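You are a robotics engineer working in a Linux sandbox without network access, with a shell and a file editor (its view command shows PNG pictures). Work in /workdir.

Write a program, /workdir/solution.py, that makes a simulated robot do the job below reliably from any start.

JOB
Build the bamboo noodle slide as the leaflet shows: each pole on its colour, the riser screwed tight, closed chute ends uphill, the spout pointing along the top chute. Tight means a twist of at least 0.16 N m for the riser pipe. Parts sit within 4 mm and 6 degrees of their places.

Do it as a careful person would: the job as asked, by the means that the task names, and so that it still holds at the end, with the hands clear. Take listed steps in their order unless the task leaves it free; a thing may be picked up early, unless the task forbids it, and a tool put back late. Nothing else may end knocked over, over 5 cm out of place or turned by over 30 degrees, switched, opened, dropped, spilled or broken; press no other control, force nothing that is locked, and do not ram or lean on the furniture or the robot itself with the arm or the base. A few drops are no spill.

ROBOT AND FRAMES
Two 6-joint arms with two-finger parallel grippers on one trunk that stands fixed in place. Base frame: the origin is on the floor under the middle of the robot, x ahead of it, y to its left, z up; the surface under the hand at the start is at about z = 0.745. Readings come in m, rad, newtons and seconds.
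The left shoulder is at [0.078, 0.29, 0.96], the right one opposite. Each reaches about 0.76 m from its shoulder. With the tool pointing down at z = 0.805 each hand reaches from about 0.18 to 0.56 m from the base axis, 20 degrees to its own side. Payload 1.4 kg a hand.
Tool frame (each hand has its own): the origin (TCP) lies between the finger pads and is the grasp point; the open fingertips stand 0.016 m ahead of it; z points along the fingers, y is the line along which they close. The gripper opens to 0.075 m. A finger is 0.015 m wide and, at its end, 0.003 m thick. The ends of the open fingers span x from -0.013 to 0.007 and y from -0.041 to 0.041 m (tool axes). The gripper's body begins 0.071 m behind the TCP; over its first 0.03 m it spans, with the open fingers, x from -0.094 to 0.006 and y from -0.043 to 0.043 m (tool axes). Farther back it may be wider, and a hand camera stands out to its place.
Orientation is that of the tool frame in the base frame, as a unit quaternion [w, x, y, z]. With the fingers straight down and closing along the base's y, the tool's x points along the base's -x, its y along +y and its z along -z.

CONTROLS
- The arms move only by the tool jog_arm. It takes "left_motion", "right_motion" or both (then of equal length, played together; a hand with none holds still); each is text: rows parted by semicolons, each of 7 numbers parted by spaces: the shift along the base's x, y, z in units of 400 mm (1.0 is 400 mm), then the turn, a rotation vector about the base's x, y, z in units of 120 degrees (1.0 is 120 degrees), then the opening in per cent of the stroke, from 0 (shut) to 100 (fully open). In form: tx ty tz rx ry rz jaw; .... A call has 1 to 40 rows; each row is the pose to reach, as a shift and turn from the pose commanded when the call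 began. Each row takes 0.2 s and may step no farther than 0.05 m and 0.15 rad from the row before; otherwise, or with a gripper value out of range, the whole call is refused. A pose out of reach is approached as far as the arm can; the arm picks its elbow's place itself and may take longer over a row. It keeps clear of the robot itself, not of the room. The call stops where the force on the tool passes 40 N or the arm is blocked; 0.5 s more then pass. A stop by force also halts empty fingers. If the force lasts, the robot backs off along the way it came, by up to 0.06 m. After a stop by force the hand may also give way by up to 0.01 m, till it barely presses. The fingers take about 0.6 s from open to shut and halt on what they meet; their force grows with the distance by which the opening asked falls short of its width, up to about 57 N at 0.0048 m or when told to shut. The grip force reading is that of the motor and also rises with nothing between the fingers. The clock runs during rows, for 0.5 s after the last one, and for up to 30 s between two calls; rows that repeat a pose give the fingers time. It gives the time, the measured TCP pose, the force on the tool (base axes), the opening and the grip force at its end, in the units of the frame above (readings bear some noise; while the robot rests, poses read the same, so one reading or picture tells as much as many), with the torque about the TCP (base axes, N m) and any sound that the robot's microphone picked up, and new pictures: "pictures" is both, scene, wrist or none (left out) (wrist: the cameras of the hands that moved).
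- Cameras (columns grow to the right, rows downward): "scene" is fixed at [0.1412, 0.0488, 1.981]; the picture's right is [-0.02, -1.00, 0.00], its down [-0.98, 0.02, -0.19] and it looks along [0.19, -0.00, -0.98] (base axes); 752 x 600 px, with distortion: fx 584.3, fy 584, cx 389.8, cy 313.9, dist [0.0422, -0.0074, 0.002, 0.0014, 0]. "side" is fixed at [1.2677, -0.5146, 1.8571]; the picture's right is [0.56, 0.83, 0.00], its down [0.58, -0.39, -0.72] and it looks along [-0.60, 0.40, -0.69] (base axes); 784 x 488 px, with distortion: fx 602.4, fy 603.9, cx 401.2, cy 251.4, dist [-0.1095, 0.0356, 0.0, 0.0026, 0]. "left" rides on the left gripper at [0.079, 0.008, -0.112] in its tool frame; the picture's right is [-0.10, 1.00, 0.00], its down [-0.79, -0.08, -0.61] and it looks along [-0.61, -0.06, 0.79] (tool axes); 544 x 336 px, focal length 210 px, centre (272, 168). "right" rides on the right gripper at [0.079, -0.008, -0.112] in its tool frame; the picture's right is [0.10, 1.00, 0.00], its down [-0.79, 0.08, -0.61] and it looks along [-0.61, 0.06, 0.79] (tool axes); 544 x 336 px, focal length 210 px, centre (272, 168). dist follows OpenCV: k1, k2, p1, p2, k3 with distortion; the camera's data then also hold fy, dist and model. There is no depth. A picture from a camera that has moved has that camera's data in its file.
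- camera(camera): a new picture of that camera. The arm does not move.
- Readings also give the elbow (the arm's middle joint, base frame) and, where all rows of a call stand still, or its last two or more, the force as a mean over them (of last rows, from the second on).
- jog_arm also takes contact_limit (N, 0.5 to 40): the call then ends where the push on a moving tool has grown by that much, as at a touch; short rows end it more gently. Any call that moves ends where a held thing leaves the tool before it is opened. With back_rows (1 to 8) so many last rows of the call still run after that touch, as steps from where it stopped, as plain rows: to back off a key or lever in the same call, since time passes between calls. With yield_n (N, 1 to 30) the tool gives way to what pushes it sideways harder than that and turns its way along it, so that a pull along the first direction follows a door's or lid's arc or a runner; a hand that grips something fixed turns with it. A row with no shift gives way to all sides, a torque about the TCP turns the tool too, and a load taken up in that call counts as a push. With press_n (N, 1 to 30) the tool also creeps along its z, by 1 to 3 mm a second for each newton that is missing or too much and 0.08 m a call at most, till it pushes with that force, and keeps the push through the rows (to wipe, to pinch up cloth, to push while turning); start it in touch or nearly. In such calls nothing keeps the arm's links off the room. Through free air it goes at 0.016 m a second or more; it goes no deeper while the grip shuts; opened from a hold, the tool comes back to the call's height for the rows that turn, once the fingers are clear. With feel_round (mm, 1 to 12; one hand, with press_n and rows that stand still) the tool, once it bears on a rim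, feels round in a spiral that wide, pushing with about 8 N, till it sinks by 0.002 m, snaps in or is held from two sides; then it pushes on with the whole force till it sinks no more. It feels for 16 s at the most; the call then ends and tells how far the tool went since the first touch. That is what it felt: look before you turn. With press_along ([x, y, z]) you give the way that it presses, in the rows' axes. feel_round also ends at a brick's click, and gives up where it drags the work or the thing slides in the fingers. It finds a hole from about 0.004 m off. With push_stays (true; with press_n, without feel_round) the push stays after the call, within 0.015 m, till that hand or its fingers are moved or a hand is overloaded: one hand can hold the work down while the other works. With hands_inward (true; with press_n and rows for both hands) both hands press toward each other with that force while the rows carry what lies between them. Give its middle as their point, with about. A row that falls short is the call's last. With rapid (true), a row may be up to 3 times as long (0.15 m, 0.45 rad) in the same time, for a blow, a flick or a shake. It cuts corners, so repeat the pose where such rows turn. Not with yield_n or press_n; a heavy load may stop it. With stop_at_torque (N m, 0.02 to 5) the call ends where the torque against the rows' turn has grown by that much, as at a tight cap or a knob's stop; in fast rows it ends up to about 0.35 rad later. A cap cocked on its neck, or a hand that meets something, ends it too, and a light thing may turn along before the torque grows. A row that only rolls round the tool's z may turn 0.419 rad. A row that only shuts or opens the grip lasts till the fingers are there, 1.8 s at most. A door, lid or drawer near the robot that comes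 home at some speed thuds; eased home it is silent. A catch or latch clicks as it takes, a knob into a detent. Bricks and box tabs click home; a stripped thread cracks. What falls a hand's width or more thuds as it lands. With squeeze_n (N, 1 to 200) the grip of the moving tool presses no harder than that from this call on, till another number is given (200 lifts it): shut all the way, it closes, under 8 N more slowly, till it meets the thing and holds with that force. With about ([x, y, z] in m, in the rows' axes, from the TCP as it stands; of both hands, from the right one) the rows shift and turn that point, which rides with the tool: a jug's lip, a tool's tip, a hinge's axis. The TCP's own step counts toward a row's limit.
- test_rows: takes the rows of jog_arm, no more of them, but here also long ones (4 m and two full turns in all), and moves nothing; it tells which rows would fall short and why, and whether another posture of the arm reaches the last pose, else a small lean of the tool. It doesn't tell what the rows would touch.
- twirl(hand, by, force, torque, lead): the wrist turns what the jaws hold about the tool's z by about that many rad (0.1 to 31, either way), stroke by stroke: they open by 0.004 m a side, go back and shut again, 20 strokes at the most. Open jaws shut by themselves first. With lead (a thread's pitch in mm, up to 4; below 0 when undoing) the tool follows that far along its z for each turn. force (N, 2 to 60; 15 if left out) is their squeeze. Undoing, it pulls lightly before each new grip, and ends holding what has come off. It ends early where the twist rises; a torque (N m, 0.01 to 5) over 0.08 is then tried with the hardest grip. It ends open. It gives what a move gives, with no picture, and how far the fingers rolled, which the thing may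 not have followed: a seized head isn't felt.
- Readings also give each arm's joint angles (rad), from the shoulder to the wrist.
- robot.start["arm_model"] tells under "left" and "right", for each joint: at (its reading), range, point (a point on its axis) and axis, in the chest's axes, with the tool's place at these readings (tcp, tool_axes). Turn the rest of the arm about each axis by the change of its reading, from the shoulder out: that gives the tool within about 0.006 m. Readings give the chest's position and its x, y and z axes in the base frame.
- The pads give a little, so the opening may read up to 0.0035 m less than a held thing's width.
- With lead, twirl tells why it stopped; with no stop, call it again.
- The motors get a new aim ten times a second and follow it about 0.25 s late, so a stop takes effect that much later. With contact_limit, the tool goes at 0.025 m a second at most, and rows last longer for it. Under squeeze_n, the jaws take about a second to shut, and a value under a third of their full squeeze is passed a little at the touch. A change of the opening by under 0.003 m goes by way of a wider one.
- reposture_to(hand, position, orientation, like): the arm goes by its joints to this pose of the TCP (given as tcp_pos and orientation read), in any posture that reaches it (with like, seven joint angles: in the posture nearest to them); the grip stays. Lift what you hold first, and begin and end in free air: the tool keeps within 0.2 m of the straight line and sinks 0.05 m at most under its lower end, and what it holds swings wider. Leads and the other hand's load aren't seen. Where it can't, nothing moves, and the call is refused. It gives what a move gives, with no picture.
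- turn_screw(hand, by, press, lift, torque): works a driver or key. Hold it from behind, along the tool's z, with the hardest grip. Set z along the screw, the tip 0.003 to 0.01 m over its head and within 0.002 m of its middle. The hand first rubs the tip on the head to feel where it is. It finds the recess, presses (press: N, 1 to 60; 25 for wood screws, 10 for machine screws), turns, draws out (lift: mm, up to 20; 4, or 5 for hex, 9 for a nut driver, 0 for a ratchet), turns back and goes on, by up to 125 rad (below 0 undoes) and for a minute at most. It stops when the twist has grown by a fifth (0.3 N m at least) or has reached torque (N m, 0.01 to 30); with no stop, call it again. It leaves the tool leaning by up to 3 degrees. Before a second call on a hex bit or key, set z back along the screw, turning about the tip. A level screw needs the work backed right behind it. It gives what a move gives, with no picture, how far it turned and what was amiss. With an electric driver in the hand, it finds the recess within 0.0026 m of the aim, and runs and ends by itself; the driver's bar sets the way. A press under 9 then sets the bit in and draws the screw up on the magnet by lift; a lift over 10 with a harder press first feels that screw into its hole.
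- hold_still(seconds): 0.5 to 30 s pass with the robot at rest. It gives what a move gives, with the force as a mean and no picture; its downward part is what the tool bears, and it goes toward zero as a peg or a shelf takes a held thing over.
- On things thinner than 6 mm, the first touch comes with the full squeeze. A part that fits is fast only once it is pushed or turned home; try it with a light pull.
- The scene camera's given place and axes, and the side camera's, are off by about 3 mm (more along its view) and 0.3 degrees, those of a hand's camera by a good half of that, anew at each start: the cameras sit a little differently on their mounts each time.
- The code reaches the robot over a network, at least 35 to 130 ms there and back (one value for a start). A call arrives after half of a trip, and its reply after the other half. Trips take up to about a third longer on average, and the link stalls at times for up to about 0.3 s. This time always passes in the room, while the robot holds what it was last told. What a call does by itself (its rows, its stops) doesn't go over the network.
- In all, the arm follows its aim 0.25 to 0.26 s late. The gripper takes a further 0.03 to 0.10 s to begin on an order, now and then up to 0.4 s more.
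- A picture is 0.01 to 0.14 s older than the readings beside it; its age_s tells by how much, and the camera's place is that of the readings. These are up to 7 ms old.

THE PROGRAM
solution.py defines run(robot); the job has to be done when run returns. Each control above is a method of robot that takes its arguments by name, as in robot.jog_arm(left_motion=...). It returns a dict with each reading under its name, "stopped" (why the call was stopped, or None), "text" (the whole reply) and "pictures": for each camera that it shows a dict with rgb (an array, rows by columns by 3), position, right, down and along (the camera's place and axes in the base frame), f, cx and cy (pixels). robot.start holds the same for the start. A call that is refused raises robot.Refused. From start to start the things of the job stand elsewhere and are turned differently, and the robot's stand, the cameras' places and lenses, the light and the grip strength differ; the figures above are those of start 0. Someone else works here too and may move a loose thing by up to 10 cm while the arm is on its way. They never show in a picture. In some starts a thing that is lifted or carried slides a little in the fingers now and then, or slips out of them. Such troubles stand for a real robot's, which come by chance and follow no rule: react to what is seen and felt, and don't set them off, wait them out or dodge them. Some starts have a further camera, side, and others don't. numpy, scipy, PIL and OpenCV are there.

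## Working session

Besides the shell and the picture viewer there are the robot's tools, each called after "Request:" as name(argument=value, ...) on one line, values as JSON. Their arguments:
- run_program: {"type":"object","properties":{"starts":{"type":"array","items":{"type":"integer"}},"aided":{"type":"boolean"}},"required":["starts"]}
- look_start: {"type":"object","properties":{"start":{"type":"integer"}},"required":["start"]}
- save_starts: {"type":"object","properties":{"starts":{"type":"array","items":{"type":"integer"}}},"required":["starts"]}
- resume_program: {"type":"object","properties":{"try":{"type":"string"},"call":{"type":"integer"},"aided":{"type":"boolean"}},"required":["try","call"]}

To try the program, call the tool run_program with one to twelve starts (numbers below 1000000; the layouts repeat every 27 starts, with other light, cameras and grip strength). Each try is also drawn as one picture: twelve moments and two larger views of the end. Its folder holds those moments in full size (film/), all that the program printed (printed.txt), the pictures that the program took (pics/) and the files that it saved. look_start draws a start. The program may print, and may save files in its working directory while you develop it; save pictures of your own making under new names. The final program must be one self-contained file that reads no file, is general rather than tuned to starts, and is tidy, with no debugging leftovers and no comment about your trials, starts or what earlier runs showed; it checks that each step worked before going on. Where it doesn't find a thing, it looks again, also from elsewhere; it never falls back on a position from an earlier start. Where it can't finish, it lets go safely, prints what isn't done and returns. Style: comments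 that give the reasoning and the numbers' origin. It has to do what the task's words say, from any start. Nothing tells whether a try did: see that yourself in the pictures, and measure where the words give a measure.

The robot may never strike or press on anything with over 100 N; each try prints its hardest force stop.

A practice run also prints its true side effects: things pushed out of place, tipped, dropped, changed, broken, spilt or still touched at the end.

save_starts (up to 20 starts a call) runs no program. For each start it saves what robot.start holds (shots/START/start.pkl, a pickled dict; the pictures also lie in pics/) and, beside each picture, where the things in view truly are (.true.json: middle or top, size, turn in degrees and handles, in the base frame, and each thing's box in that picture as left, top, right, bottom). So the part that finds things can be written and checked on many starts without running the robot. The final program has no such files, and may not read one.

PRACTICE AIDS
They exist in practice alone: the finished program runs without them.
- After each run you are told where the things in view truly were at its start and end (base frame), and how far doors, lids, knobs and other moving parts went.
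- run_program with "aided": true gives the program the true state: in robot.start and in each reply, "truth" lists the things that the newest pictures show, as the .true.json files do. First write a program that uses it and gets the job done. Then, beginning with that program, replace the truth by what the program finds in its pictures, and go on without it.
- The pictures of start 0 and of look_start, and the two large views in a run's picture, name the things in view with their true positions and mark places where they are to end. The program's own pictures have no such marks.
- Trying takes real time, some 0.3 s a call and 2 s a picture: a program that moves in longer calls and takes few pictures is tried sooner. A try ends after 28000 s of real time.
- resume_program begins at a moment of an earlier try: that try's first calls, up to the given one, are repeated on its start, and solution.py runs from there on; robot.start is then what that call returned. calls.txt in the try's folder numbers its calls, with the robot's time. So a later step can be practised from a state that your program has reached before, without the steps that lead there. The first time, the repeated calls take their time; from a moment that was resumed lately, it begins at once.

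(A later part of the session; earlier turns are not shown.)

View /workdir/v/scene.png

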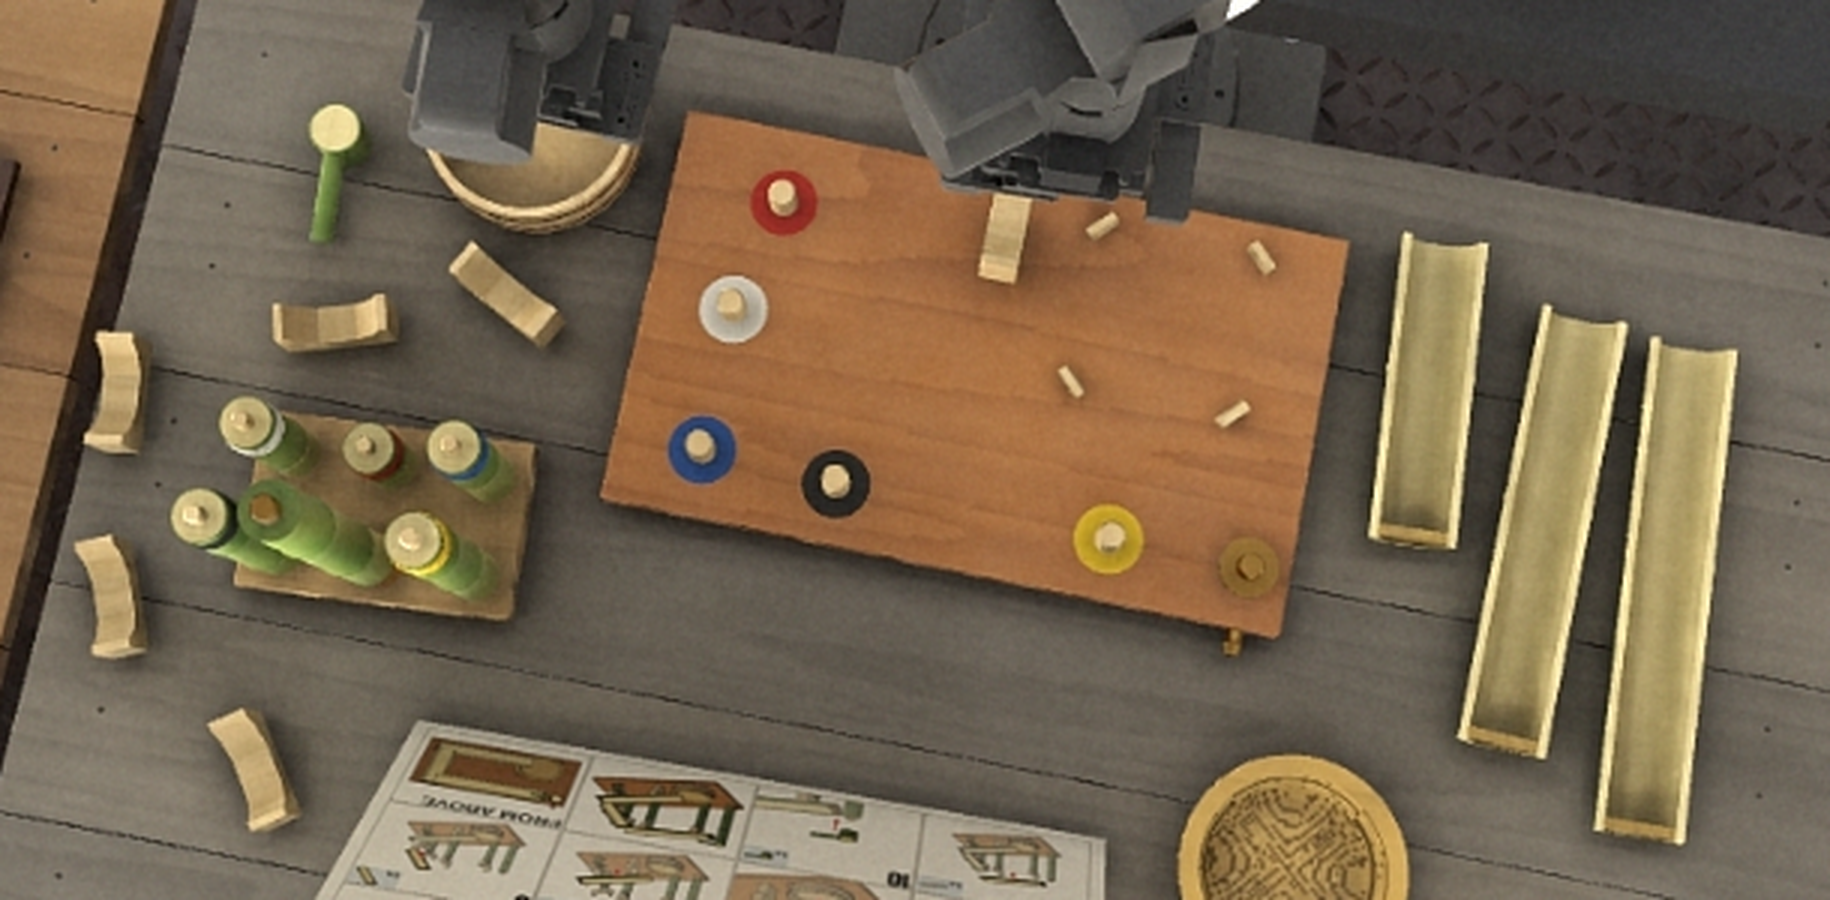

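View /workdir/v/w.png

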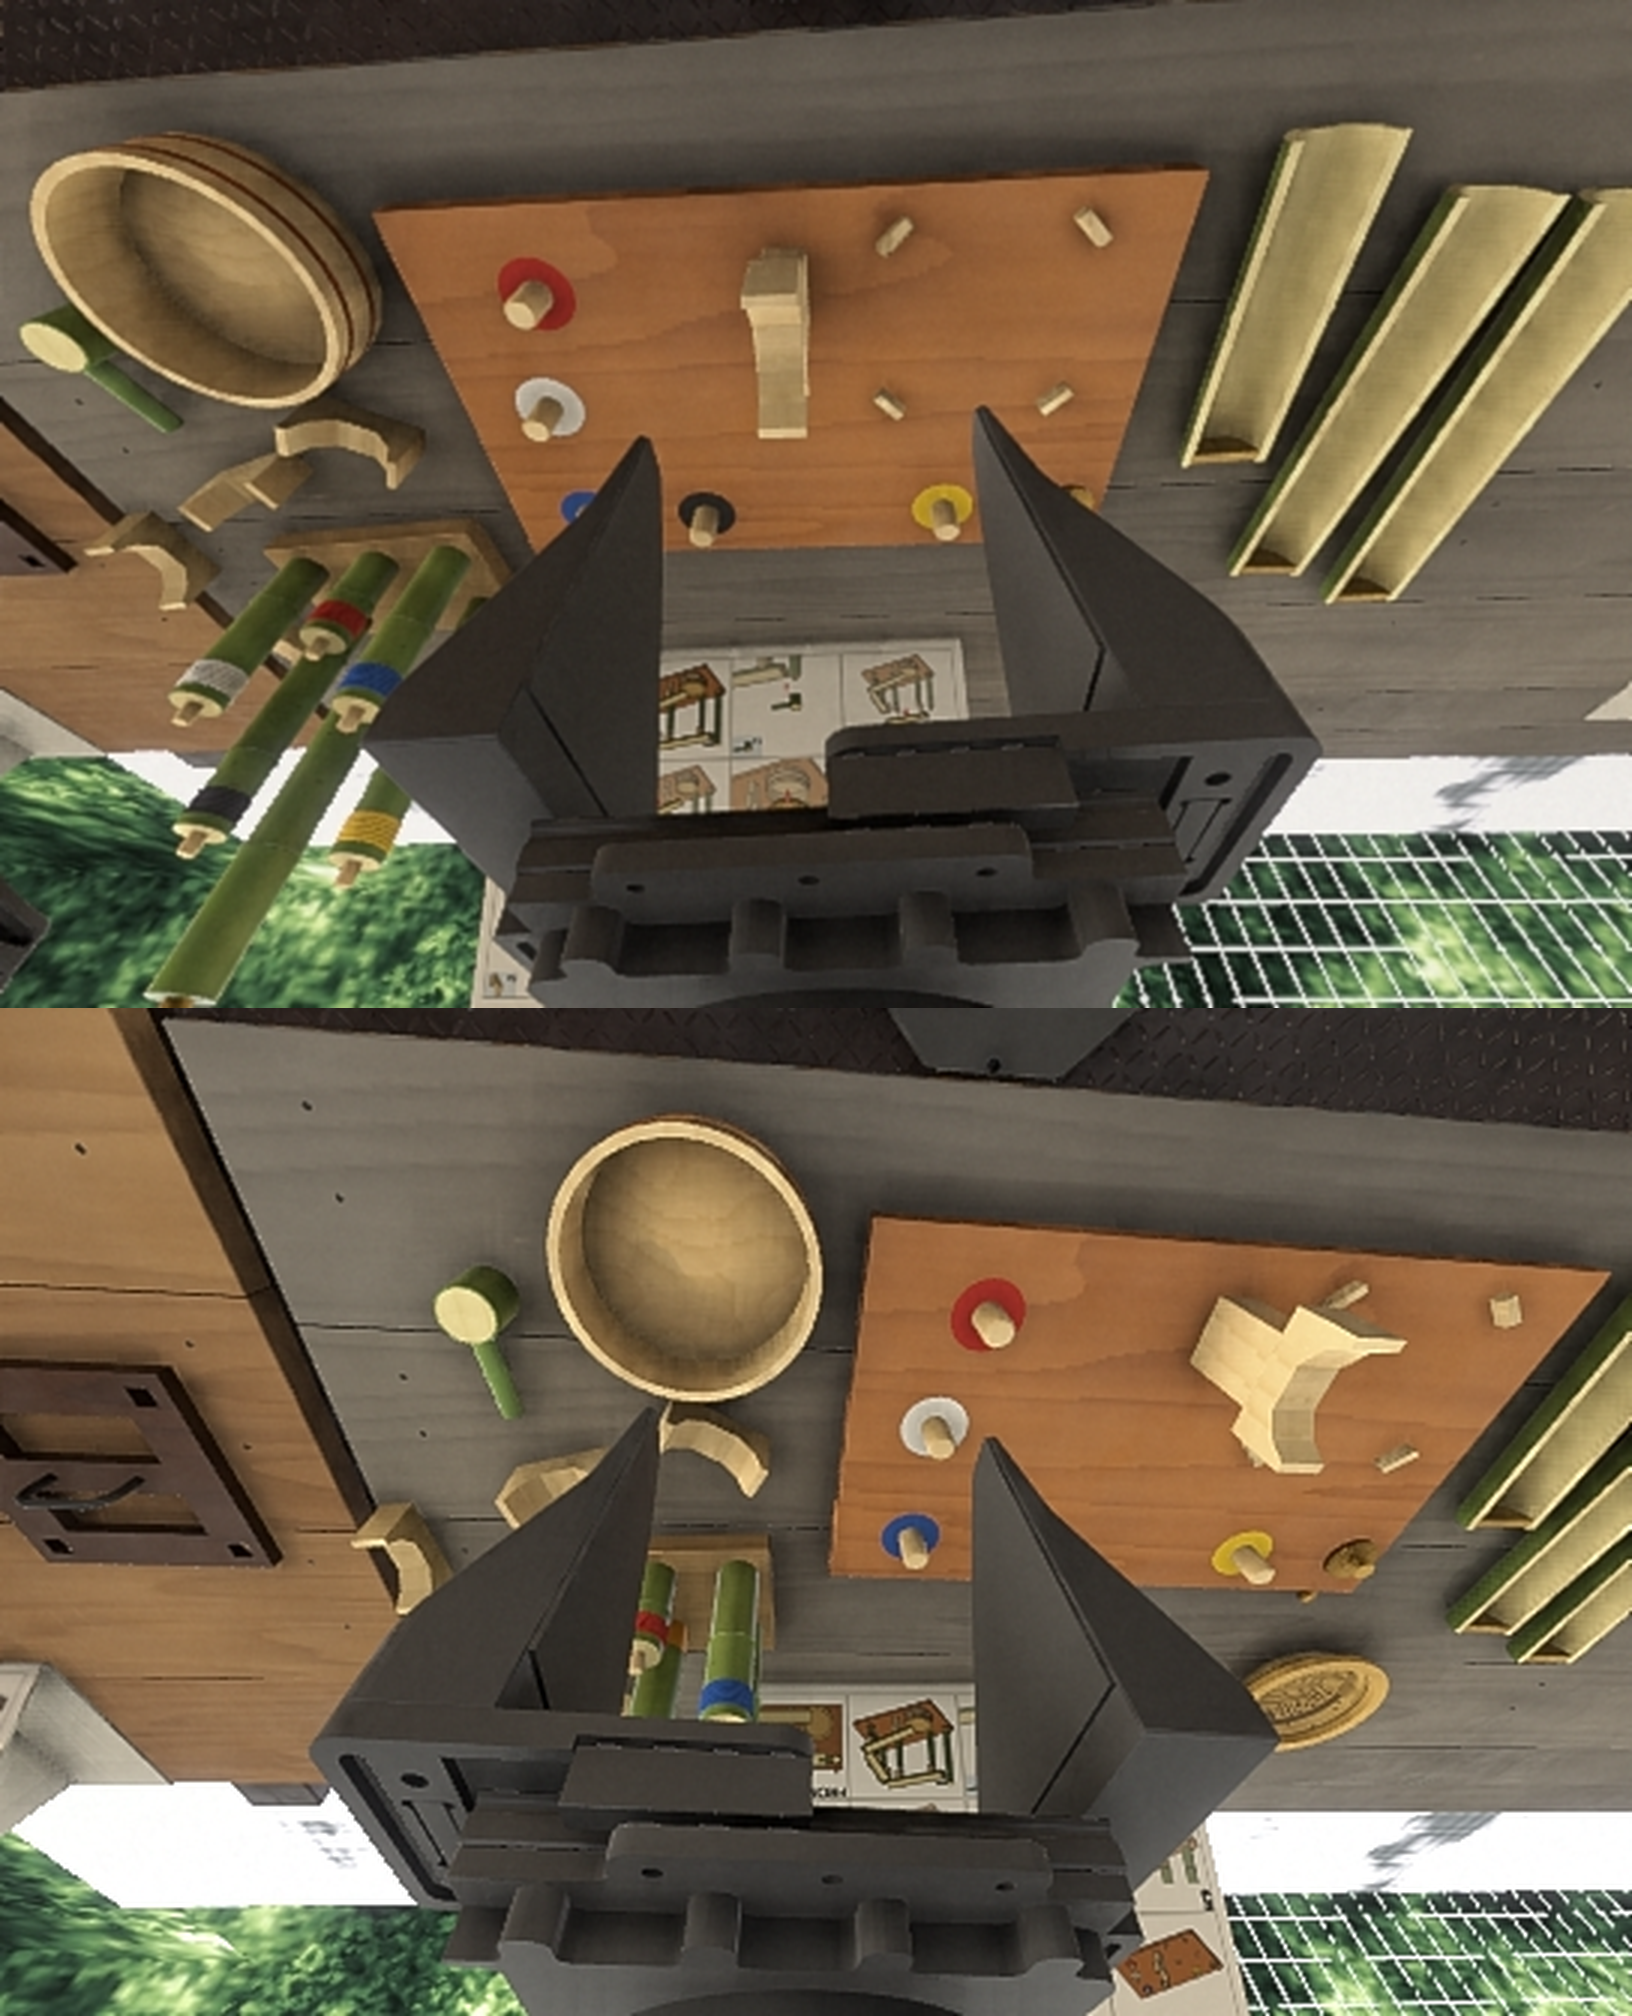

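View /workdir/runs/003_start21/pics/000_scene.png

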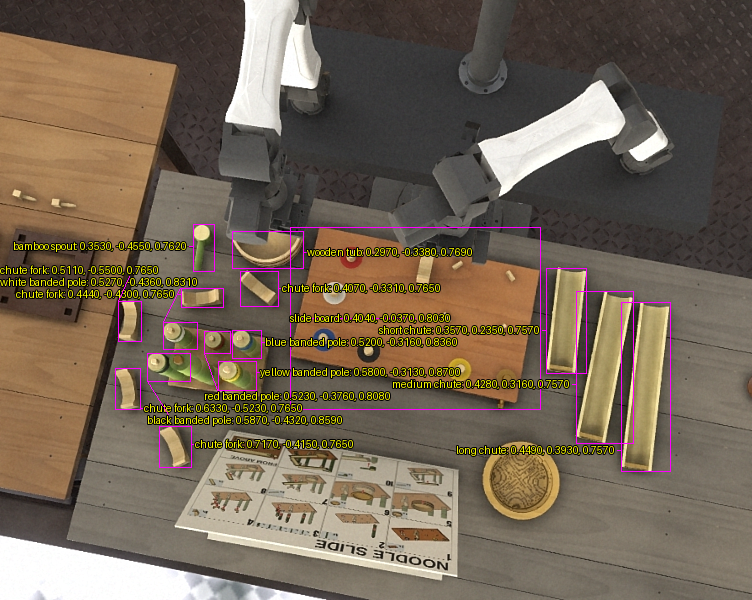

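```bash
cd /workdir; ls -R runs | head -30; python3 -c "
from PIL import Image
W=Image.new('RGB',(784*2,488*3))
for i,s in enumerate([1,4,6,8,9,23]):
    W.paste(Image.open(f'shots/{s}/pics/000_side.png'),((i%2)*784,(i//2)*488))
W.save('v/w.png')
"
```

```text
runs:
003_start21

runs/003_start21:
pics

runs/003_start21/pics:
000_left.json
000_left.png
000_right.json
000_right.png
000_scene.json
000_scene.png
000_side.json
000_side.png
```

View /workdir/v/w.png

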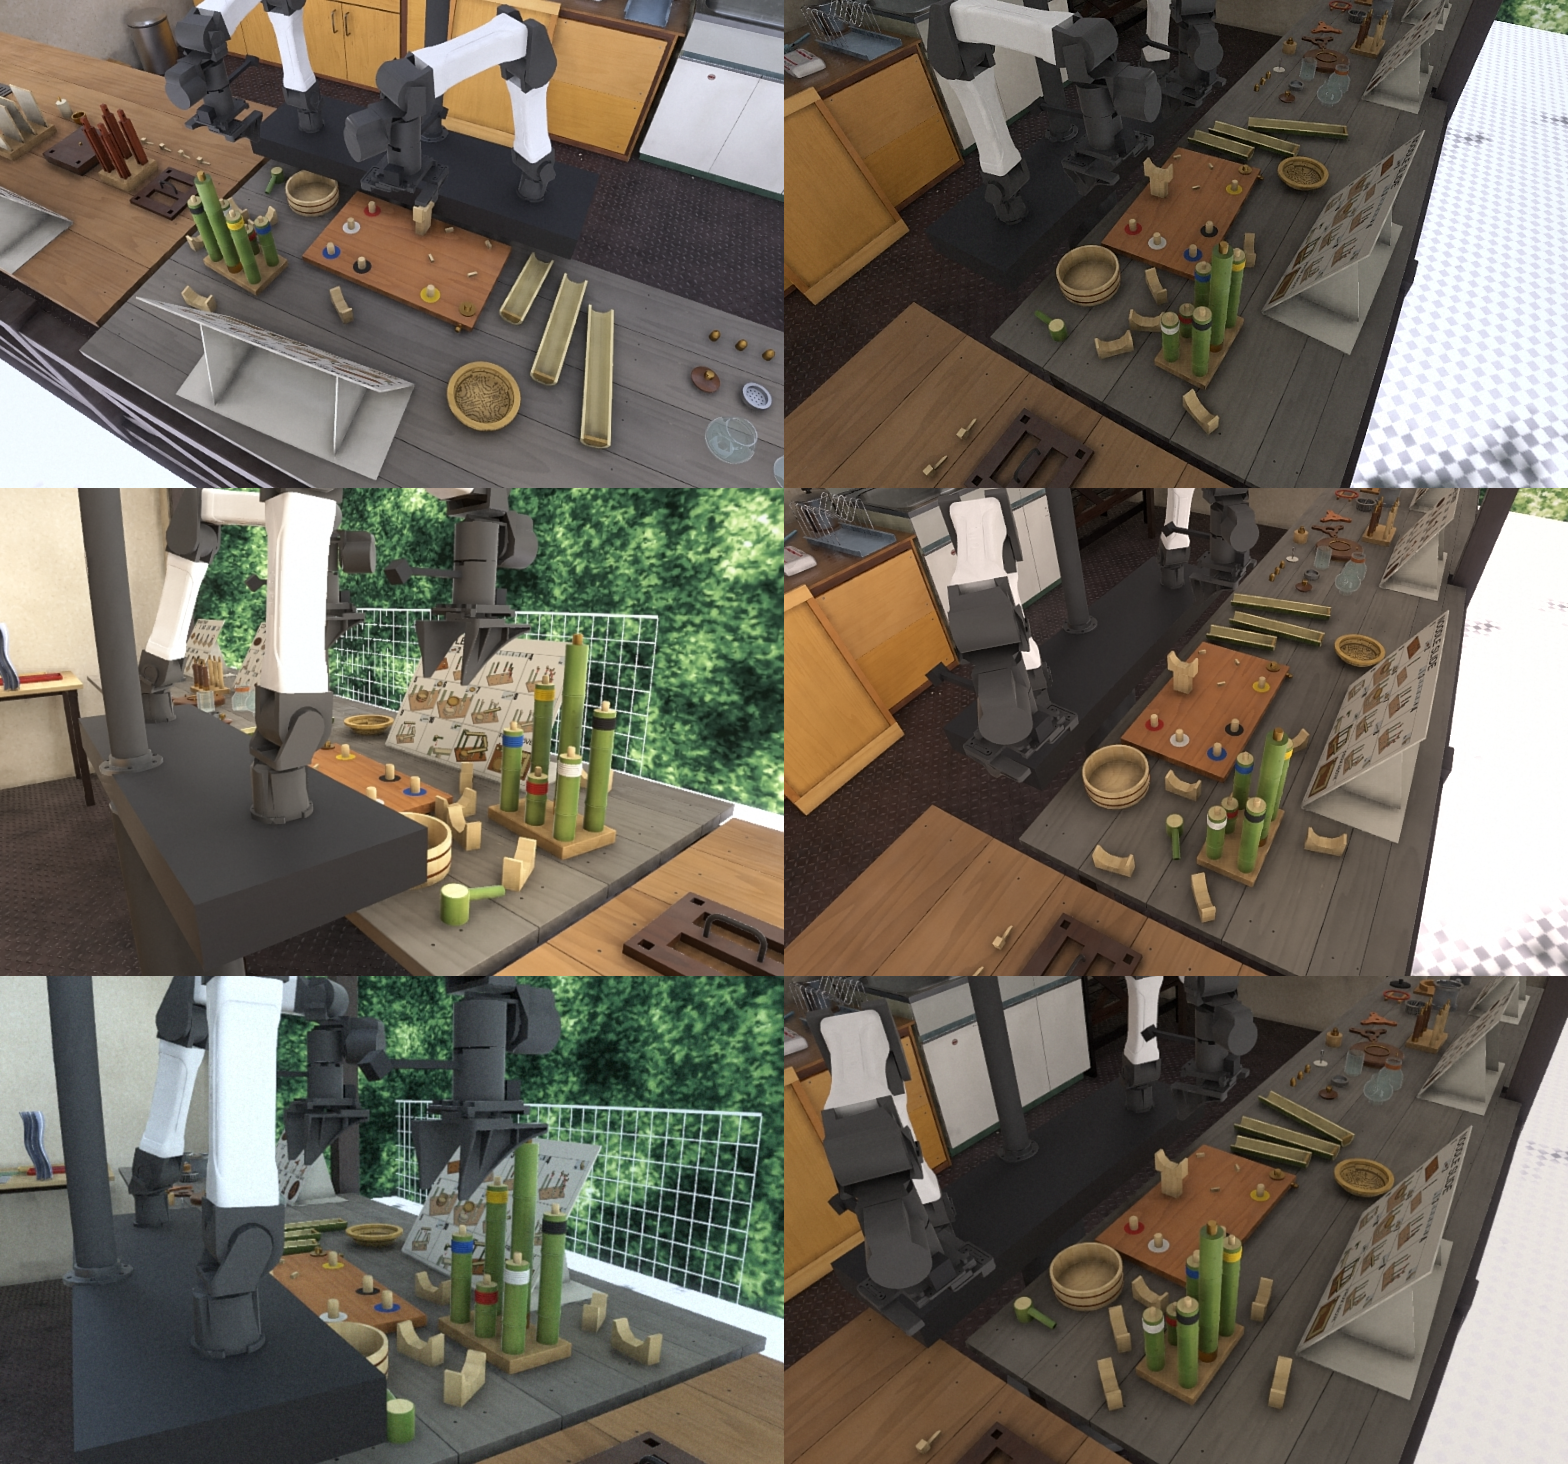

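```bash
mkdir -p /workdir/src; cd /workdir; cat > k0.py <<'E'
import pickle,numpy as np
from scipy.spatial.transform import Rotation as Rot
np.set_printoptions(precision=4,suppress=True,linewidth=160)
def zero(m):
    # bring the model to zero joint angles
    P=np.array(m['point']);A=np.array(m['axis'],float);q=np.array(m['at']);t=np.array(m['tcp']);R=np.array(m['tool_axes']).T
    for i in range(6,-1,-1):
        if i==2: continue
        a=A[i]/np.linalg.norm(A[i]);r=Rot.from_rotvec(-q[i]*a).as_matrix();p=P[i].copy()
        for j in range(i+1,7): P[j]=r@(P[j]-p)+p;A[j]=r@A[j]
        t=r@(t-p)+p;R=r@R
    return P,A,t,R
for h in('left','right'):
    Z=[zero(pickle.load(open(f'shots/{s}/start.pkl','rb'))['arm_model'][h]) for s in range(27)]
    for k in range(4):
        a=np.array([z[k] for z in Z]);print(h,k);print(a.mean(0),a.std(0).max())
for s in range(6):
    st=pickle.load(open(f'shots/{s}/start.pkl','rb'))
    for h in('left','right'):
        p=st[h] if h in st else st['pictures'][h]
        w,x,y,z=st[h+'_orientation'];m=st['arm_model'][h];R=np.array(m['tool_axes']).T
        print(h,R.T@(p['position']-np.array(st[h+'_tcp_pos'])),R.T@p['right'],R.T@p['down'],R.T@p['along'],np.array(m['tcp'])+st['chest position']-st[h+'_tcp_pos'])
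E
python3 k0.py
```

```text
left 0
[[ 0.06    0.3    -0.0409]
 [ 0.08    0.3    -0.    ]
 [ 0.08    0.3    -0.    ]
 [ 0.08    0.3     0.264 ]
 [ 0.02    0.3     0.509 ]
 [-0.0195  0.3     0.583 ]
 [ 0.02    0.2647  0.583 ]] 7.021065874822465e-05
left 1
[[ 0.  0. -1.]
 [-0.  1.  0.]
 [ 0.  0.  0.]
 [-0.  1. -0.]
 [-0.  1. -0.]
 [-1. -0. -0.]
 [-0.  1. -0.]] 9.606853741579178e-05
left 2
[0.064  0.1337 0.583 ] 7.448038181499381e-05
left 3
[[ 1. -0.  0.]
 [-0.  0. -1.]
 [ 0.  1.  0.]] 0.00011099573226756886
right 0
[[ 0.06   -0.3    -0.0409]
 [ 0.08   -0.3    -0.    ]
 [ 0.08   -0.3    -0.    ]
 [ 0.08   -0.3     0.264 ]
 [ 0.02   -0.3     0.509 ]
 [-0.0195 -0.3     0.583 ]
 [ 0.02   -0.2647  0.583 ]] 7.370627477261855e-05
right 1
[[ 0.  0.  1.]
 [-0.  1.  0.]
 [ 0.  0.  0.]
 [-0.  1. -0.]
 [-0.  1. -0.]
 [ 1.  0. -0.]
 [-0.  1. -0.]] 9.175977621152537e-05
right 2
[ 0.064  -0.1337  0.583 ] 8.068413642172971e-05
right 3
[[ 1.  0. -0.]
 [ 0. -0.  1.]
 [ 0. -1. -0.]] 0.00010531546536104725
left [ 0.0787  0.0079 -0.1114] [-0.0965  0.9953  0.0001] [-0.7874 -0.0762 -0.6117] [-0.6089 -0.0591  0.7911] [-0.0002  0.0001  0.0001]
right [ 0.0788 -0.0087 -0.1125] [0.0987 0.9952 0.0001] [-0.7872  0.0781 -0.6118] [-0.6087  0.0602  0.7911] [0.0002 0.0001 0.0001]
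left [ 0.0789  0.0073 -0.1113] [-0.0975  0.9952  0.0008] [-0.7884 -0.0768 -0.6104] [-0.6074 -0.0602  0.7921] [ 0.0001 -0.0001 -0.    ]
right [ 0.0799 -0.0074 -0.1128] [0.0975 0.9952 0.0003] [-0.7886  0.0774 -0.6103] [-0.6073  0.0593  0.7923] [-0.0001 -0.0002  0.0001]
left [ 0.0783  0.0075 -0.1111] [-0.098   0.9952 -0.0004] [-0.7867 -0.0777 -0.6125] [-0.6096 -0.0598  0.7904] [-0.0001  0.0001  0.    ]
right [ 0.0798 -0.0084 -0.1129] [0.0971 0.9951 0.0001] [-0.7866  0.0768 -0.6125] [-0.6096  0.0594  0.7905] [ 0.     -0.0002  0.    ]
left [ 0.0788  0.0081 -0.1115] [-0.0965  0.9954 -0.0005] [-0.7869 -0.0766 -0.6124] [-0.6095 -0.0587  0.7904] [ 0.0003 -0.0002  0.    ]
right [ 0.0783 -0.0081 -0.1129] [ 0.0983  0.9952 -0.0004] [-0.7866  0.0775 -0.6127] [-0.6095  0.0606  0.7903] [-0.0003 -0.0004 -0.    ]
left [ 0.0793  0.0076 -0.1114] [-0.0963  0.9953  0.0005] [-0.7868 -0.0758 -0.6126] [-0.6097 -0.0595  0.7904] [ 0.0002  0.     -0.0002]
right [ 0.0786 -0.0069 -0.1127] [0.0988 0.9952 0.0007] [-0.7866  0.0786 -0.6125] [-0.6094  0.0599  0.7905] [ 0.0002  0.     -0.0002]
left [ 0.079   0.0084 -0.1114] [-0.0967  0.9954 -0.0002] [-0.7867 -0.0766 -0.6125] [-0.6097 -0.0591  0.7905] [ 0.0001  0.     -0.0002]
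right [ 0.0782 -0.0081 -0.1124] [ 0.098   0.9952 -0.0004] [-0.7867  0.0773 -0.6124] [-0.6096  0.0603  0.7905] [ 0.      0.0001 -0.0002]
```

```bash
cd /workdir; cat > src/x_base.py <<'E'
import math, pickle, time
import numpy as np, cv2
from scipy.spatial.transform import Rotation as Rot
np.set_printoptions(precision=4,suppress=True,linewidth=170)
SIDE={'left':1.0,'right':-1.0}
LO=np.array([-2.58,-1.53589,0.03491,-1.53589,-1.53589,-2.05949]);HI=np.array([2.58,2.05949,3.05433,1.53589,1.53589,2.05949])
def rot(v): return cv2.Rodrigues(np.asarray(v,float))[0]
def rotvec(R): return Rot.from_matrix(R).as_rotvec()
def pose(R=None,p=(0,0,0)):
    T=np.eye(4)
    if R is not None: T[:3,:3]=R
    T[:3,3]=p; return T
def inv(T): return pose(T[:3,:3].T,-T[:3,:3].T@T[:3,3])
def rx(a): return rot([a,0,0])
def ry(a): return rot([0,a,0])
def rz(a): return rot([0,0,a])
def canon(hand,j):
    s=-SIDE[hand]
    return np.array([s*j[0],j[1],j[3],j[4],s*(j[5]-math.pi/2),s*j[6]])
def frames(hand,q):
    F=[pose(rz(q[0]),[0.06,0.3*SIDE[hand],0.96])]
    for R,p in((ry(q[1]),[0.02,0,0]),(ry(q[2]),[0,0,0.264]),(ry(q[3]),[-0.06,0,0.245]),(rx(q[4]),[0,0,0.074]),(rz(q[5]),[0,0,0]),(None,[0.044,0,0.1663])):
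        F.append(F[-1]@pose(R,p))
    return F
def fk(hand,q): return frames(hand,q)[-1]
L2=math.hypot(.06,.245);A2=math.atan2(.06,.245)
def ik(hand,T,margin=0.0):
    R=T[:3,:3];w=T[:3,3]-R@[0.044,0,0.1663]-[0.06,0.3*SIDE[hand],0.96]
    q1=math.atan2(w[1],w[0]);M=rz(-q1)@R
    q5=-math.asin(np.clip(M[1,2],-1,1));ph=math.atan2(M[0,2],M[2,2])
    if ph<-math.pi/2: ph+=2*math.pi
    q6=math.atan2(M[1,0],M[1,1])
    r=math.hypot(w[0],w[1])-0.02-0.074*math.sin(ph);z=w[2]-0.074*math.cos(ph)
    c=(r*r+z*z-.264**2-L2**2)/(2*.264*L2)
    if abs(c)>1: return None
    e=math.acos(c);q2=math.atan2(r,z)-math.atan2(L2*math.sin(e),.264+L2*math.cos(e))
    q=np.array([q1,q2,e+A2,ph-q2-e-A2,q5,q6])
    if (q<LO+margin).any() or (q>HI-margin).any(): return None
    return q
DOWN=np.diag([-1.,1,-1])
def aim(yaw,tilt,roll=0): return rz(math.radians(yaw))@ry(-math.radians(tilt))@DOWN@rz(math.radians(roll))
def tcp(r,hand):
    w,x,y,z=r[hand+'_orientation'];return pose(Rot.from_quat([x,y,z,w]).as_matrix(),r[hand+'_tcp_pos'])
def campose(p): return pose(np.array([p['right'],p['down'],p['along']]).T,p['position'])
class Bot:
    def __init__(s,robot,cmd=None):
        s.r=robot;s.last=robot.start;s.log=[]
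        s.cmd={h:tcp(s.last,h) for h in SIDE};s.jaw={h:100 if s.last[h+'_gripper_width']>.07 else 0 for h in SIDE}
        if cmd: s.cmd.update(cmd)
        s.rec('start',s.last)
    def rec(s,tag,r):
        s.log.append(dict(tag=tag,cmd={h:s.cmd[h].copy() for h in SIDE},r={k:v for k,v in r.items() if k not in('scene','left','right','side')}))
    def save(s): pickle.dump(s.log,open('log.pkl','wb'))
    def q(s,h): return canon(h,s.last[h+'_joint angles'])
    def T(s,h): return fk(h,s.q(h))
    def rows(s,h,Ts,jaw=None,tag='',**kw):
        if jaw is not None: s.jaw[h]=jaw
        pics=kw.pop('pictures',None)
        for i in range(0,len(Ts),40):
            C=s.cmd[h];part=Ts[i:i+40]
            txt=';'.join(' '.join('%.5f'%v for v in [*((T[:3,3]-C[:3,3])/0.4),*(rotvec(T[:3,:3]@C[:3,:3].T)/math.radians(120)),s.jaw[h]]) for T in part)
            if pics and i+40>=len(Ts): kw['pictures']=pics
            r=s.r.jog_arm(**{h+'_motion':txt},**kw);s.last=r;s.cmd[h]=part[-1].copy()
            if r['stopped']:
                print('STOP',r['stopped']);s.cmd[h]=tcp(r,h);s.rec(tag,r);return r
            s.rec(tag,r)
        return r
    def line(s,h,T,step=0.04,ang=0.12,hold=0,**kw):
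        C=s.cmd[h];d=T[:3,3]-C[:3,3];w=rotvec(T[:3,:3]@C[:3,:3].T)
        n=max(1,math.ceil(max(np.linalg.norm(d)/step,np.linalg.norm(w)/ang)))
        return s.rows(h,[pose(rot(w*k/n)@C[:3,:3],C[:3,3]+d*k/n) for k in range(1,n+1)]+[T]*hold,**kw)
    def joint(s,h,T,hold=1,**kw):
        a=ik(h,s.cmd[h],-0.2);b=ik(h,T)
        if b is None: print('unreachable',h,T[:3,3]);return None
        n=1
        while True:
            Ts=[fk(h,a+(b-a)*k/n) for k in range(n+1)]
            if all(np.linalg.norm(x[:3,3]-y[:3,3])<.04 and np.linalg.norm(rotvec(x[:3,:3]@y[:3,:3].T))<.13 for x,y in zip(Ts,Ts[1:])): break
            n+=1
        return s.rows(h,Ts[1:]+[T]*hold,**kw)
    def pic(s,c,tag=''):
        r=s.r.camera(camera=c);s.rec(tag,r);return r['pictures'][c]
    def show(s,h,tag=''):
        T=tcp(s.last,h);C=s.cmd[h]
        print(tag,h,'pos',T[:3,3],'err mm',(T[:3,3]-C[:3,3])*1e3,'deg',np.degrees(rotvec(T[:3,:3]@C[:3,:3].T)),'F',s.last[h+'_wrist_force'],'w',s.last[h+'_gripper_width'],'t',s.last['clock'])
E
cat > t.py <<'E'
exec(open('src/x_base.py').read())
for s in range(3):
    st=pickle.load(open(f'shots/{s}/start.pkl','rb'))
    for h in SIDE:
        q=canon(h,st[h+'_joint angles']);print((inv(fk(h,q))@tcp(st,h))[:3].ravel(),ik(h,tcp(st,h))-q)
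for z in (.78,.85,.9,.95,1.0,1.05,1.1,1.15):
    print(z,[(t,[ (lambda v:(round(float(v[0]),2),round(float(v[-1]),2)) if len(v) else None)([r for r in np.arange(0.05,.9,.01) if ik('right',pose(aim(0,t),[.06+r,-.3,z]),0.03) is not None])][0]) for t in (0,15,30,45,60,75,90)])
E
python3 t.py
```

```text
[ 1.     -0.001   0.0011 -0.0001  0.001   1.      0.0012  0.0002 -0.0011 -0.0012  1.      0.0001] [ 0.0004  0.0012 -0.0009  0.0012 -0.0006  0.0014]
[ 1.     -0.0009 -0.0003  0.0003  0.0009  1.      0.0005  0.      0.0003 -0.0005  1.      0.0002] [-0.0009 -0.001   0.0018 -0.0008 -0.0007  0.    ]
[ 1.     -0.002  -0.0009  0.0003  0.002   1.      0.0011 -0.0001  0.0009 -0.0011  1.     -0.0001] [-0.0017 -0.0006  0.0001  0.0003 -0.0014  0.0003]
[ 1.      0.     -0.0004 -0.0001 -0.      1.      0.0012  0.0004  0.0004 -0.0012  1.      0.0001] [ 0.0008  0.0002  0.0001 -0.0007 -0.0012  0.0008]
[ 1.      0.      0.0008  0.0001 -0.      1.     -0.      0.0002 -0.0008  0.      1.      0.0003] [ 0.0005  0.0007  0.0004 -0.0004 -0.0003  0.0005]
[ 1.      0.     -0.0014 -0.0002 -0.      1.      0.0012  0.0006  0.0014 -0.0012  1.     -0.0002] [ 0.0014 -0.0006 -0.0004 -0.0004 -0.0012  0.0013]
0.78 [(0, (0.05, 0.48)), (15, (0.11, 0.55)), (30, (0.18, 0.61)), (45, (0.25, 0.67)), (60, (0.3, 0.72)), (75, (0.45, 0.75)), (90, (0.58, 0.75))]
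0.85 [(0, (0.05, 0.47)), (15, (0.05, 0.53)), (30, (0.07, 0.6)), (45, (0.14, 0.66)), (60, (0.29, 0.72)), (75, (0.35, 0.75)), (90, (0.54, 0.77))]
0.9 [(0, (0.05, 0.45)), (15, (0.05, 0.52)), (30, (0.05, 0.58)), (45, (0.12, 0.65)), (60, (0.19, 0.71)), (75, (0.33, 0.75)), (90, (0.48, 0.77))]
0.95 [(0, (0.05, 0.41)), (15, (0.05, 0.49)), (30, (0.05, 0.56)), (45, (0.09, 0.63)), (60, (0.16, 0.7)), (75, (0.22, 0.74)), (90, (0.35, 0.77))]
1.0 [(0, (0.11, 0.34)), (15, (0.08, 0.46)), (30, (0.06, 0.54)), (45, (0.09, 0.61)), (60, (0.13, 0.68)), (75, (0.2, 0.73)), (90, (0.3, 0.76))]
1.05 [(0, None), (15, (0.14, 0.4)), (30, (0.09, 0.5)), (45, (0.09, 0.58)), (60, (0.13, 0.65)), (75, (0.16, 0.71)), (90, (0.23, 0.75))]
1.1 [(0, None), (15, None), (30, (0.14, 0.45)), (45, (0.09, 0.54)), (60, (0.13, 0.62)), (75, (0.15, 0.69)), (90, (0.19, 0.74))]
1.15 [(0, None), (15, None), (30, (0.24, 0.35)), (45, (0.12, 0.49)), (60, (0.13, 0.58)), (75, (0.15, 0.66)), (90, (0.17, 0.72))]
```

```bash
cd /workdir; cat > t.py <<'E'
exec(open('src/x_base.py').read())
st=pickle.load(open(f'shots/0/start.pkl','rb'));P=st['pictures']
def ray(p,uv):
    K=np.array([[p['f'],0,p['cx']],[0,p.get('fy',p['f']),p['cy']],[0,0,1]])
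    x=cv2.undistortPoints(np.array([uv],float).reshape(1,1,2),K,np.array(p.get('dist',[0]*5),float)).ravel()
    return campose(p)[:3,:3]@[x[0],x[1],1]
def onz(p,uv,z):
    d=ray(p,uv);return p['position']+d*(z-p['position'][2])/d[2]
a,b=onz(P['scene'],(249,197),.745),onz(P['scene'],(438,203),.745);print(a,b,np.linalg.norm(a-b))
for z in (.95,1,1.02,1.05):
    a,b=onz(P['scene'],(223,65),z),onz(P['scene'],(451,72),z);print(a,b,np.linalg.norm(a-b))
for z in (1,1.01,1.02,1.03,1.04): print(onz(P['scene'],(529,128+60),z-.0))
print(onz(P['scene'],(222,238),.77))
E
python3 t.py
```

```text
[0.655  0.3552 0.745 ] [ 0.6337 -0.0674  0.745 ] 0.42311826631454963
[0.8422 0.3616 0.95  ] [ 0.8203 -0.0816  0.95  ] 0.4436952664426608
[0.8082 0.3464 1.    ] [ 0.7874 -0.0753  1.    ] 0.42217755226018444
[0.7946 0.3403 1.02  ] [ 0.7742 -0.0727  1.02  ] 0.41357046658719393
[0.7742 0.3312 1.05  ] [ 0.7545 -0.0689  1.05  ] 0.4006598380777082
[ 0.5571 -0.2058  1.    ]
[ 0.5529 -0.2032  1.01  ]
[ 0.5486 -0.2006  1.02  ]
[ 0.5444 -0.198   1.03  ]
[ 0.5402 -0.1955  1.04  ]
[0.5515 0.4046 0.77  ]
```

```bash
cd /workdir; cat > src/e1.py <<'E'
def run(robot):
    b=Bot(robot)
    def yawto(h,p): return math.degrees(math.atan2(p[1]-.3*SIDE[h],p[0]-.06))
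    n=np.array([-.866,.04,.5])
    try:
        b.joint('left',pose(aim(0,50),[.5,.25,1.02]))
        for fr in (.62,.33,.08):
            for y in ((.27,.15,.03) if fr!=.33 else (.03,.15,.27)):
                p=np.array([.645+.05*(y-.14)+.15*fr,y,.745+.257*fr])+.06*n
                r=b.joint('left',pose(aim(yawto('left',p)*.6,55),p),pictures='wrist',tag='leaf');b.show('left')
        b.joint('left',pose(aim(0,50),[.5,.25,.98]))
        for p,yaw,t in (((.40,.32,.83),0,10),((.3,.28,.84),0,0),((.26,.2,.9),-20,0),((.40,.05,.83),-30,10),((.3,.02,.84),-40,10),((.4,-.05,.9),-45,40),((.33,.3,.92),0,0),((.5,.4,.84),10,20),((.42,.5,.83),25,0),((.25,.5,.83),40,0),((.25,.5,.95),40,0)):
            r=b.joint('left',pose(aim(yaw,t),p),pictures='wrist',tag='board');b.show('left')
        for p,yaw,t in (((.3,-.35,.95),0,20),((.41,-.22,.93),10,35),((.45,-.2,1.03),10,45),((.3,-.35,.95),0,20),((.37,-.28,.81),0,0),((.26,-.32,.81),0,0),((.27,-.2,.85),20,0),((.3,-.35,.95),0,20)):
            r=b.joint('right',pose(aim(yaw,t),p),pictures='wrist',tag='rack');b.show('right')
        b.pic('scene');b.pic('side')
    finally: b.save()
E
cat src/x_base.py src/e1.py > solution.py
```

```text
(no output)
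```

Request:
run_program(starts=[0], aided=true)

```text
start 0: the program ran to its end; ended at 52 s after 32 calls; force stops 0; side effects: none; picture: runs/004_start0/film.png
truly, at the start (base frame, m): slide board middle [0.337, 0.154, 0.803], turned -89.0 degrees; medium chute middle [0.321, 0.507, 0.757], turned -180.0 degrees; short chute middle [0.284, 0.43, 0.757], turned 180.0 degrees; long chute middle [0.385, 0.608, 0.757], turned -167.0 degrees; red banded pole middle [0.471, -0.193, 0.808], turned -92.0 degrees; chute fork middle [0.517, 0.091, 0.765], turned -1.0 degrees; blue banded pole middle [0.473, -0.133, 0.836], turned -92.0 degrees; chute fork middle [0.544, -0.011, 0.765], turned -179.0 degrees; white banded pole middle [0.47, -0.253, 0.831], turned -92.0 degrees; chute fork middle [0.46, -0.321, 0.765], turned 99.0 degrees; yellow banded pole middle [0.533, -0.135, 0.87], turned -92.0 degrees; chute fork middle [0.659, -0.133, 0.765], turned 151.0 degrees; black banded pole middle [0.53, -0.254, 0.859], turned -92.0 degrees; chute fork middle [0.379, -0.279, 0.765], turned 1.0 degrees; bamboo spout middle [0.258, -0.317, 0.762], turned -11.0 degrees; wooden tub middle [0.271, -0.165, 0.769], turned -93.0 degrees
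truly, at the end (base frame, m): slide board middle [0.337, 0.154, 0.803], turned -89.0 degrees; medium chute middle [0.321, 0.507, 0.757], turned -180.0 degrees; short chute middle [0.284, 0.43, 0.757], turned 180.0 degrees; long chute middle [0.385, 0.608, 0.757], turned -167.0 degrees; red banded pole middle [0.471, -0.193, 0.808], turned -92.0 degrees; chute fork middle [0.517, 0.091, 0.765], turned -1.0 degrees; blue banded pole middle [0.473, -0.133, 0.836], turned -92.0 degrees; chute fork middle [0.544, -0.011, 0.765], turned -179.0 degrees; white banded pole middle [0.457, -0.258, 0.832], turned -90.0 degrees; chute fork middle [0.46, -0.321, 0.765], turned 99.0 degrees; yellow banded pole middle [0.533, -0.135, 0.87], turned -92.0 degrees; chute fork middle [0.659, -0.133, 0.765], turned 151.0 degrees; black banded pole middle [0.53, -0.254, 0.859], turned -92.0 degrees; chute fork middle [0.379, -0.279, 0.765], turned 1.0 degrees; bamboo spout middle [0.258, -0.317, 0.762], turned -11.0 degrees; wooden tub middle [0.271, -0.165, 0.769], turned -93.0 degrees
8  -0.0986] F [-3.6, 0.4, -0.9] w 0.075 t 14.9
 left pos [0.5989 0.0328 0.7969] err mm [-0.64  0.4   1.34] deg [-0.2329 -0.2204 -0.2243] F [-2.6, 1.9, 0.8] w 0.075 t 16.4
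 left pos [0.3988 0.318  0.8309] err mm [-1.2 -2.   0.9] deg [ 0.3524 -0.3266 -0.0842] F [-1.2, -0.1, 1.1] w 0.075 t 20.9
 left pos [0.3012 0.2817 0.84  ] err mm [1.2 1.7 0. ] deg [-0.3438  0.1146 -0.1146] F [2.1, 0.2, -1.7] w 0.075 t 22.3
 left pos [0.258  0.2004 0.8993] err mm [-2.   0.4 -0.7] deg [-0.1262  0.604   0.077 ] F [-2.7, 2.1, -2.4] w 0.075 t 23.7
 left pos [0.3994 0.0514 0.8303] err mm [-0.6  1.4  0.3] deg [0.1199 0.2339 0.1138] F [-2.5, 1.8, 0.2] w 0.075 t 25.6
 left pos [0.299  0.0193 0.839 ] err mm [-1.  -0.7 -1. ] deg [ 0.2116  0.274  -0.1443] F [3.0, -2.0, -1.0] w 0.075 t 27.0
 left pos [ 0.3976 -0.0472  0.8946] err mm [-2.4  2.8 -5.4] deg [0.5958 0.6881 0.1768] F [-0.8, 0.7, -0.5] w 0.075 t 28.8
 left pos [0.3317 0.2996 0.9172] err mm [ 1.7 -0.4 -2.8] deg [ 0.2292  0.     -0.3438] F [1.7, 0.0, 0.9] w 0.075 t 31.7
 left pos [0.4985 0.3997 0.8396] err mm [-1.5 -0.3 -0.4] deg [ 0.0944  0.2323 -0.0723] F [-2.9, -0.6, 0.0] w 0.075 t 33.7
 left pos [0.4187 0.4989 0.8308] err mm [-1.3 -1.1  0.8] deg [ 0.1862 -0.3107  0.2937] F [1.0, 0.8, -0.2] w 0.075 t 35.2
 left pos [0.25   0.5001 0.8286] err mm [ 0.   0.1 -1.4] deg [-0.2253  0.2839 -0.1219] F [2.4, 2.0, -0.5] w 0.075 t 37.0
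 left pos [0.2493 0.4992 0.9462] err mm [-0.7 -0.8 -3.8] deg [-0.4112  0.4599 -0.0142] F [-0.6, 0.0, -1.3] w 0.075 t 38.6
 right pos [ 0.3025 -0.35    0.9513] err mm [2.5 0.  1.3] deg [-0.1328  0.1898  0.093 ] F [1.8, -1.6, 0.5] w 0.075 t 40.1
 right pos [ 0.4102 -0.2214  0.9313] err mm [ 0.2 -1.4  1.3] deg [ 0.2037 -0.0333  0.0477] F [-0.2, -1.4, 0.0] w 0.075 t 41.9
 right pos [ 0.4511 -0.2007  1.0259] err mm [ 1.1 -0.7 -4.1] deg [-0.1156  0.1483  0.1393] F [4.6, 0.4, 2.2] w 0.075 t 43.3
 right pos [ 0.3038 -0.3506  0.9524] err mm [ 3.8 -0.6  2.4] deg [-0.3386 -0.3944 -0.0597] F [1.5, 0.5, 1.0] w 0.075 t 45.4
 right pos [ 0.3744 -0.2806  0.8153] err mm [ 4.4 -0.6  5.3] deg [ 0.3438 -1.2605  0.1146] F [-5.0, -1.3, 3.9] w 0.075 t 47.2
 right pos [ 0.2609 -0.3184  0.8091] err mm [ 0.9  1.6 -0.9] deg [ 0.3438  0.4584 -0.2292] F [2.0, -0.2, 0.3] w 0.075 t 48.8
 right pos [ 0.2693 -0.1999  0.8499] err mm [-0.7  0.1 -0.1] deg [ 0.2654 -0.1859  0.0359] F [-2.1, -0.9, -0.1] w 0.075 t 50.3
 right pos [ 0.3018 -0.351   0.9459] err mm [ 1.8 -1.  -4.1] deg [-0.2989  0.4157 -0.2855] F [0.2, 0.4, -1.3] w 0.075 t 52.0
```

```bash
cd /workdir; ls runs/004_start0 runs/004_start0/pics | head -80 | tr '\n' ' '; cat > mont.py <<'E'
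import sys
from PIL import Image,ImageDraw
def mont(files,out,cols=2,scale=1.5,crop=None):
    ims=[]
    for f in files:
        im=Image.open(f).convert('RGB')
        if crop: im=im.crop(crop)
        im=im.resize((int(im.width*scale),int(im.height*scale)),Image.LANCZOS)
        ImageDraw.Draw(im).text((3,3),f.split('/')[-1],fill='cyan');ims.append(im)
    w=max(i.width for i in ims);h=max(i.height for i in ims)
    W=Image.new('RGB',(w*cols,h*((len(ims)+cols-1)//cols)))
    for k,im in enumerate(ims): W.paste(im,((k%cols)*w,(k//cols)*h))
    W.save(out)
if __name__=='__main__':
    cols=int(sys.argv[1]);sc=float(sys.argv[2]);crop=None if sys.argv[3]=='-' else tuple(map(int,sys.argv[3].split(',')))
    mont(sys.argv[4:],'v/m.png',cols,sc,crop)
E
python3 mont.py 3 1.7 100,0,444,240 $(ls runs/004_start0/pics/*left.png | sed -n 2,10p)
```

```text
runs/004_start0: calls.txt film film.png log.pkl pics printed.txt solution.py  runs/004_start0/pics: 000_left.json 000_left.png 000_right.json 000_right.png 000_scene.json 000_scene.png 000_side.json 000_side.png 002_left.json 002_left.png 003_left.json 003_left.png 005_left.json 005_left.png 006_left.json 006_left.png 007_left.json 007_left.png 008_left.json 008_left.png 010_left.json 010_left.png 011_left.json 011_left.png 012_left.json 012_left.png 015_left.json 015_left.png 016_left.json 016_left.png 017_left.json 017_left.png 018_left.json 018_left.png 020_left.json 020_left.png 021_left.json 021_left.png 022_left.json 022_left.png 024_left.json 024_left.png 025_left.json 025_left.png 026_left.json 026_left.png 028_left.json 028_left.png 029_right.json 029_right.png 030_right.json 030_right.png 031_right.json 031_right.png 033_right.json 033_right.png 034_right.json 034_right.png 035_right.json 035_right.png 037_right.json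 037_right.png 038_right.json 038_right.png 039_scene.json 039_scene.png 040_side.json 040_side.png 
```

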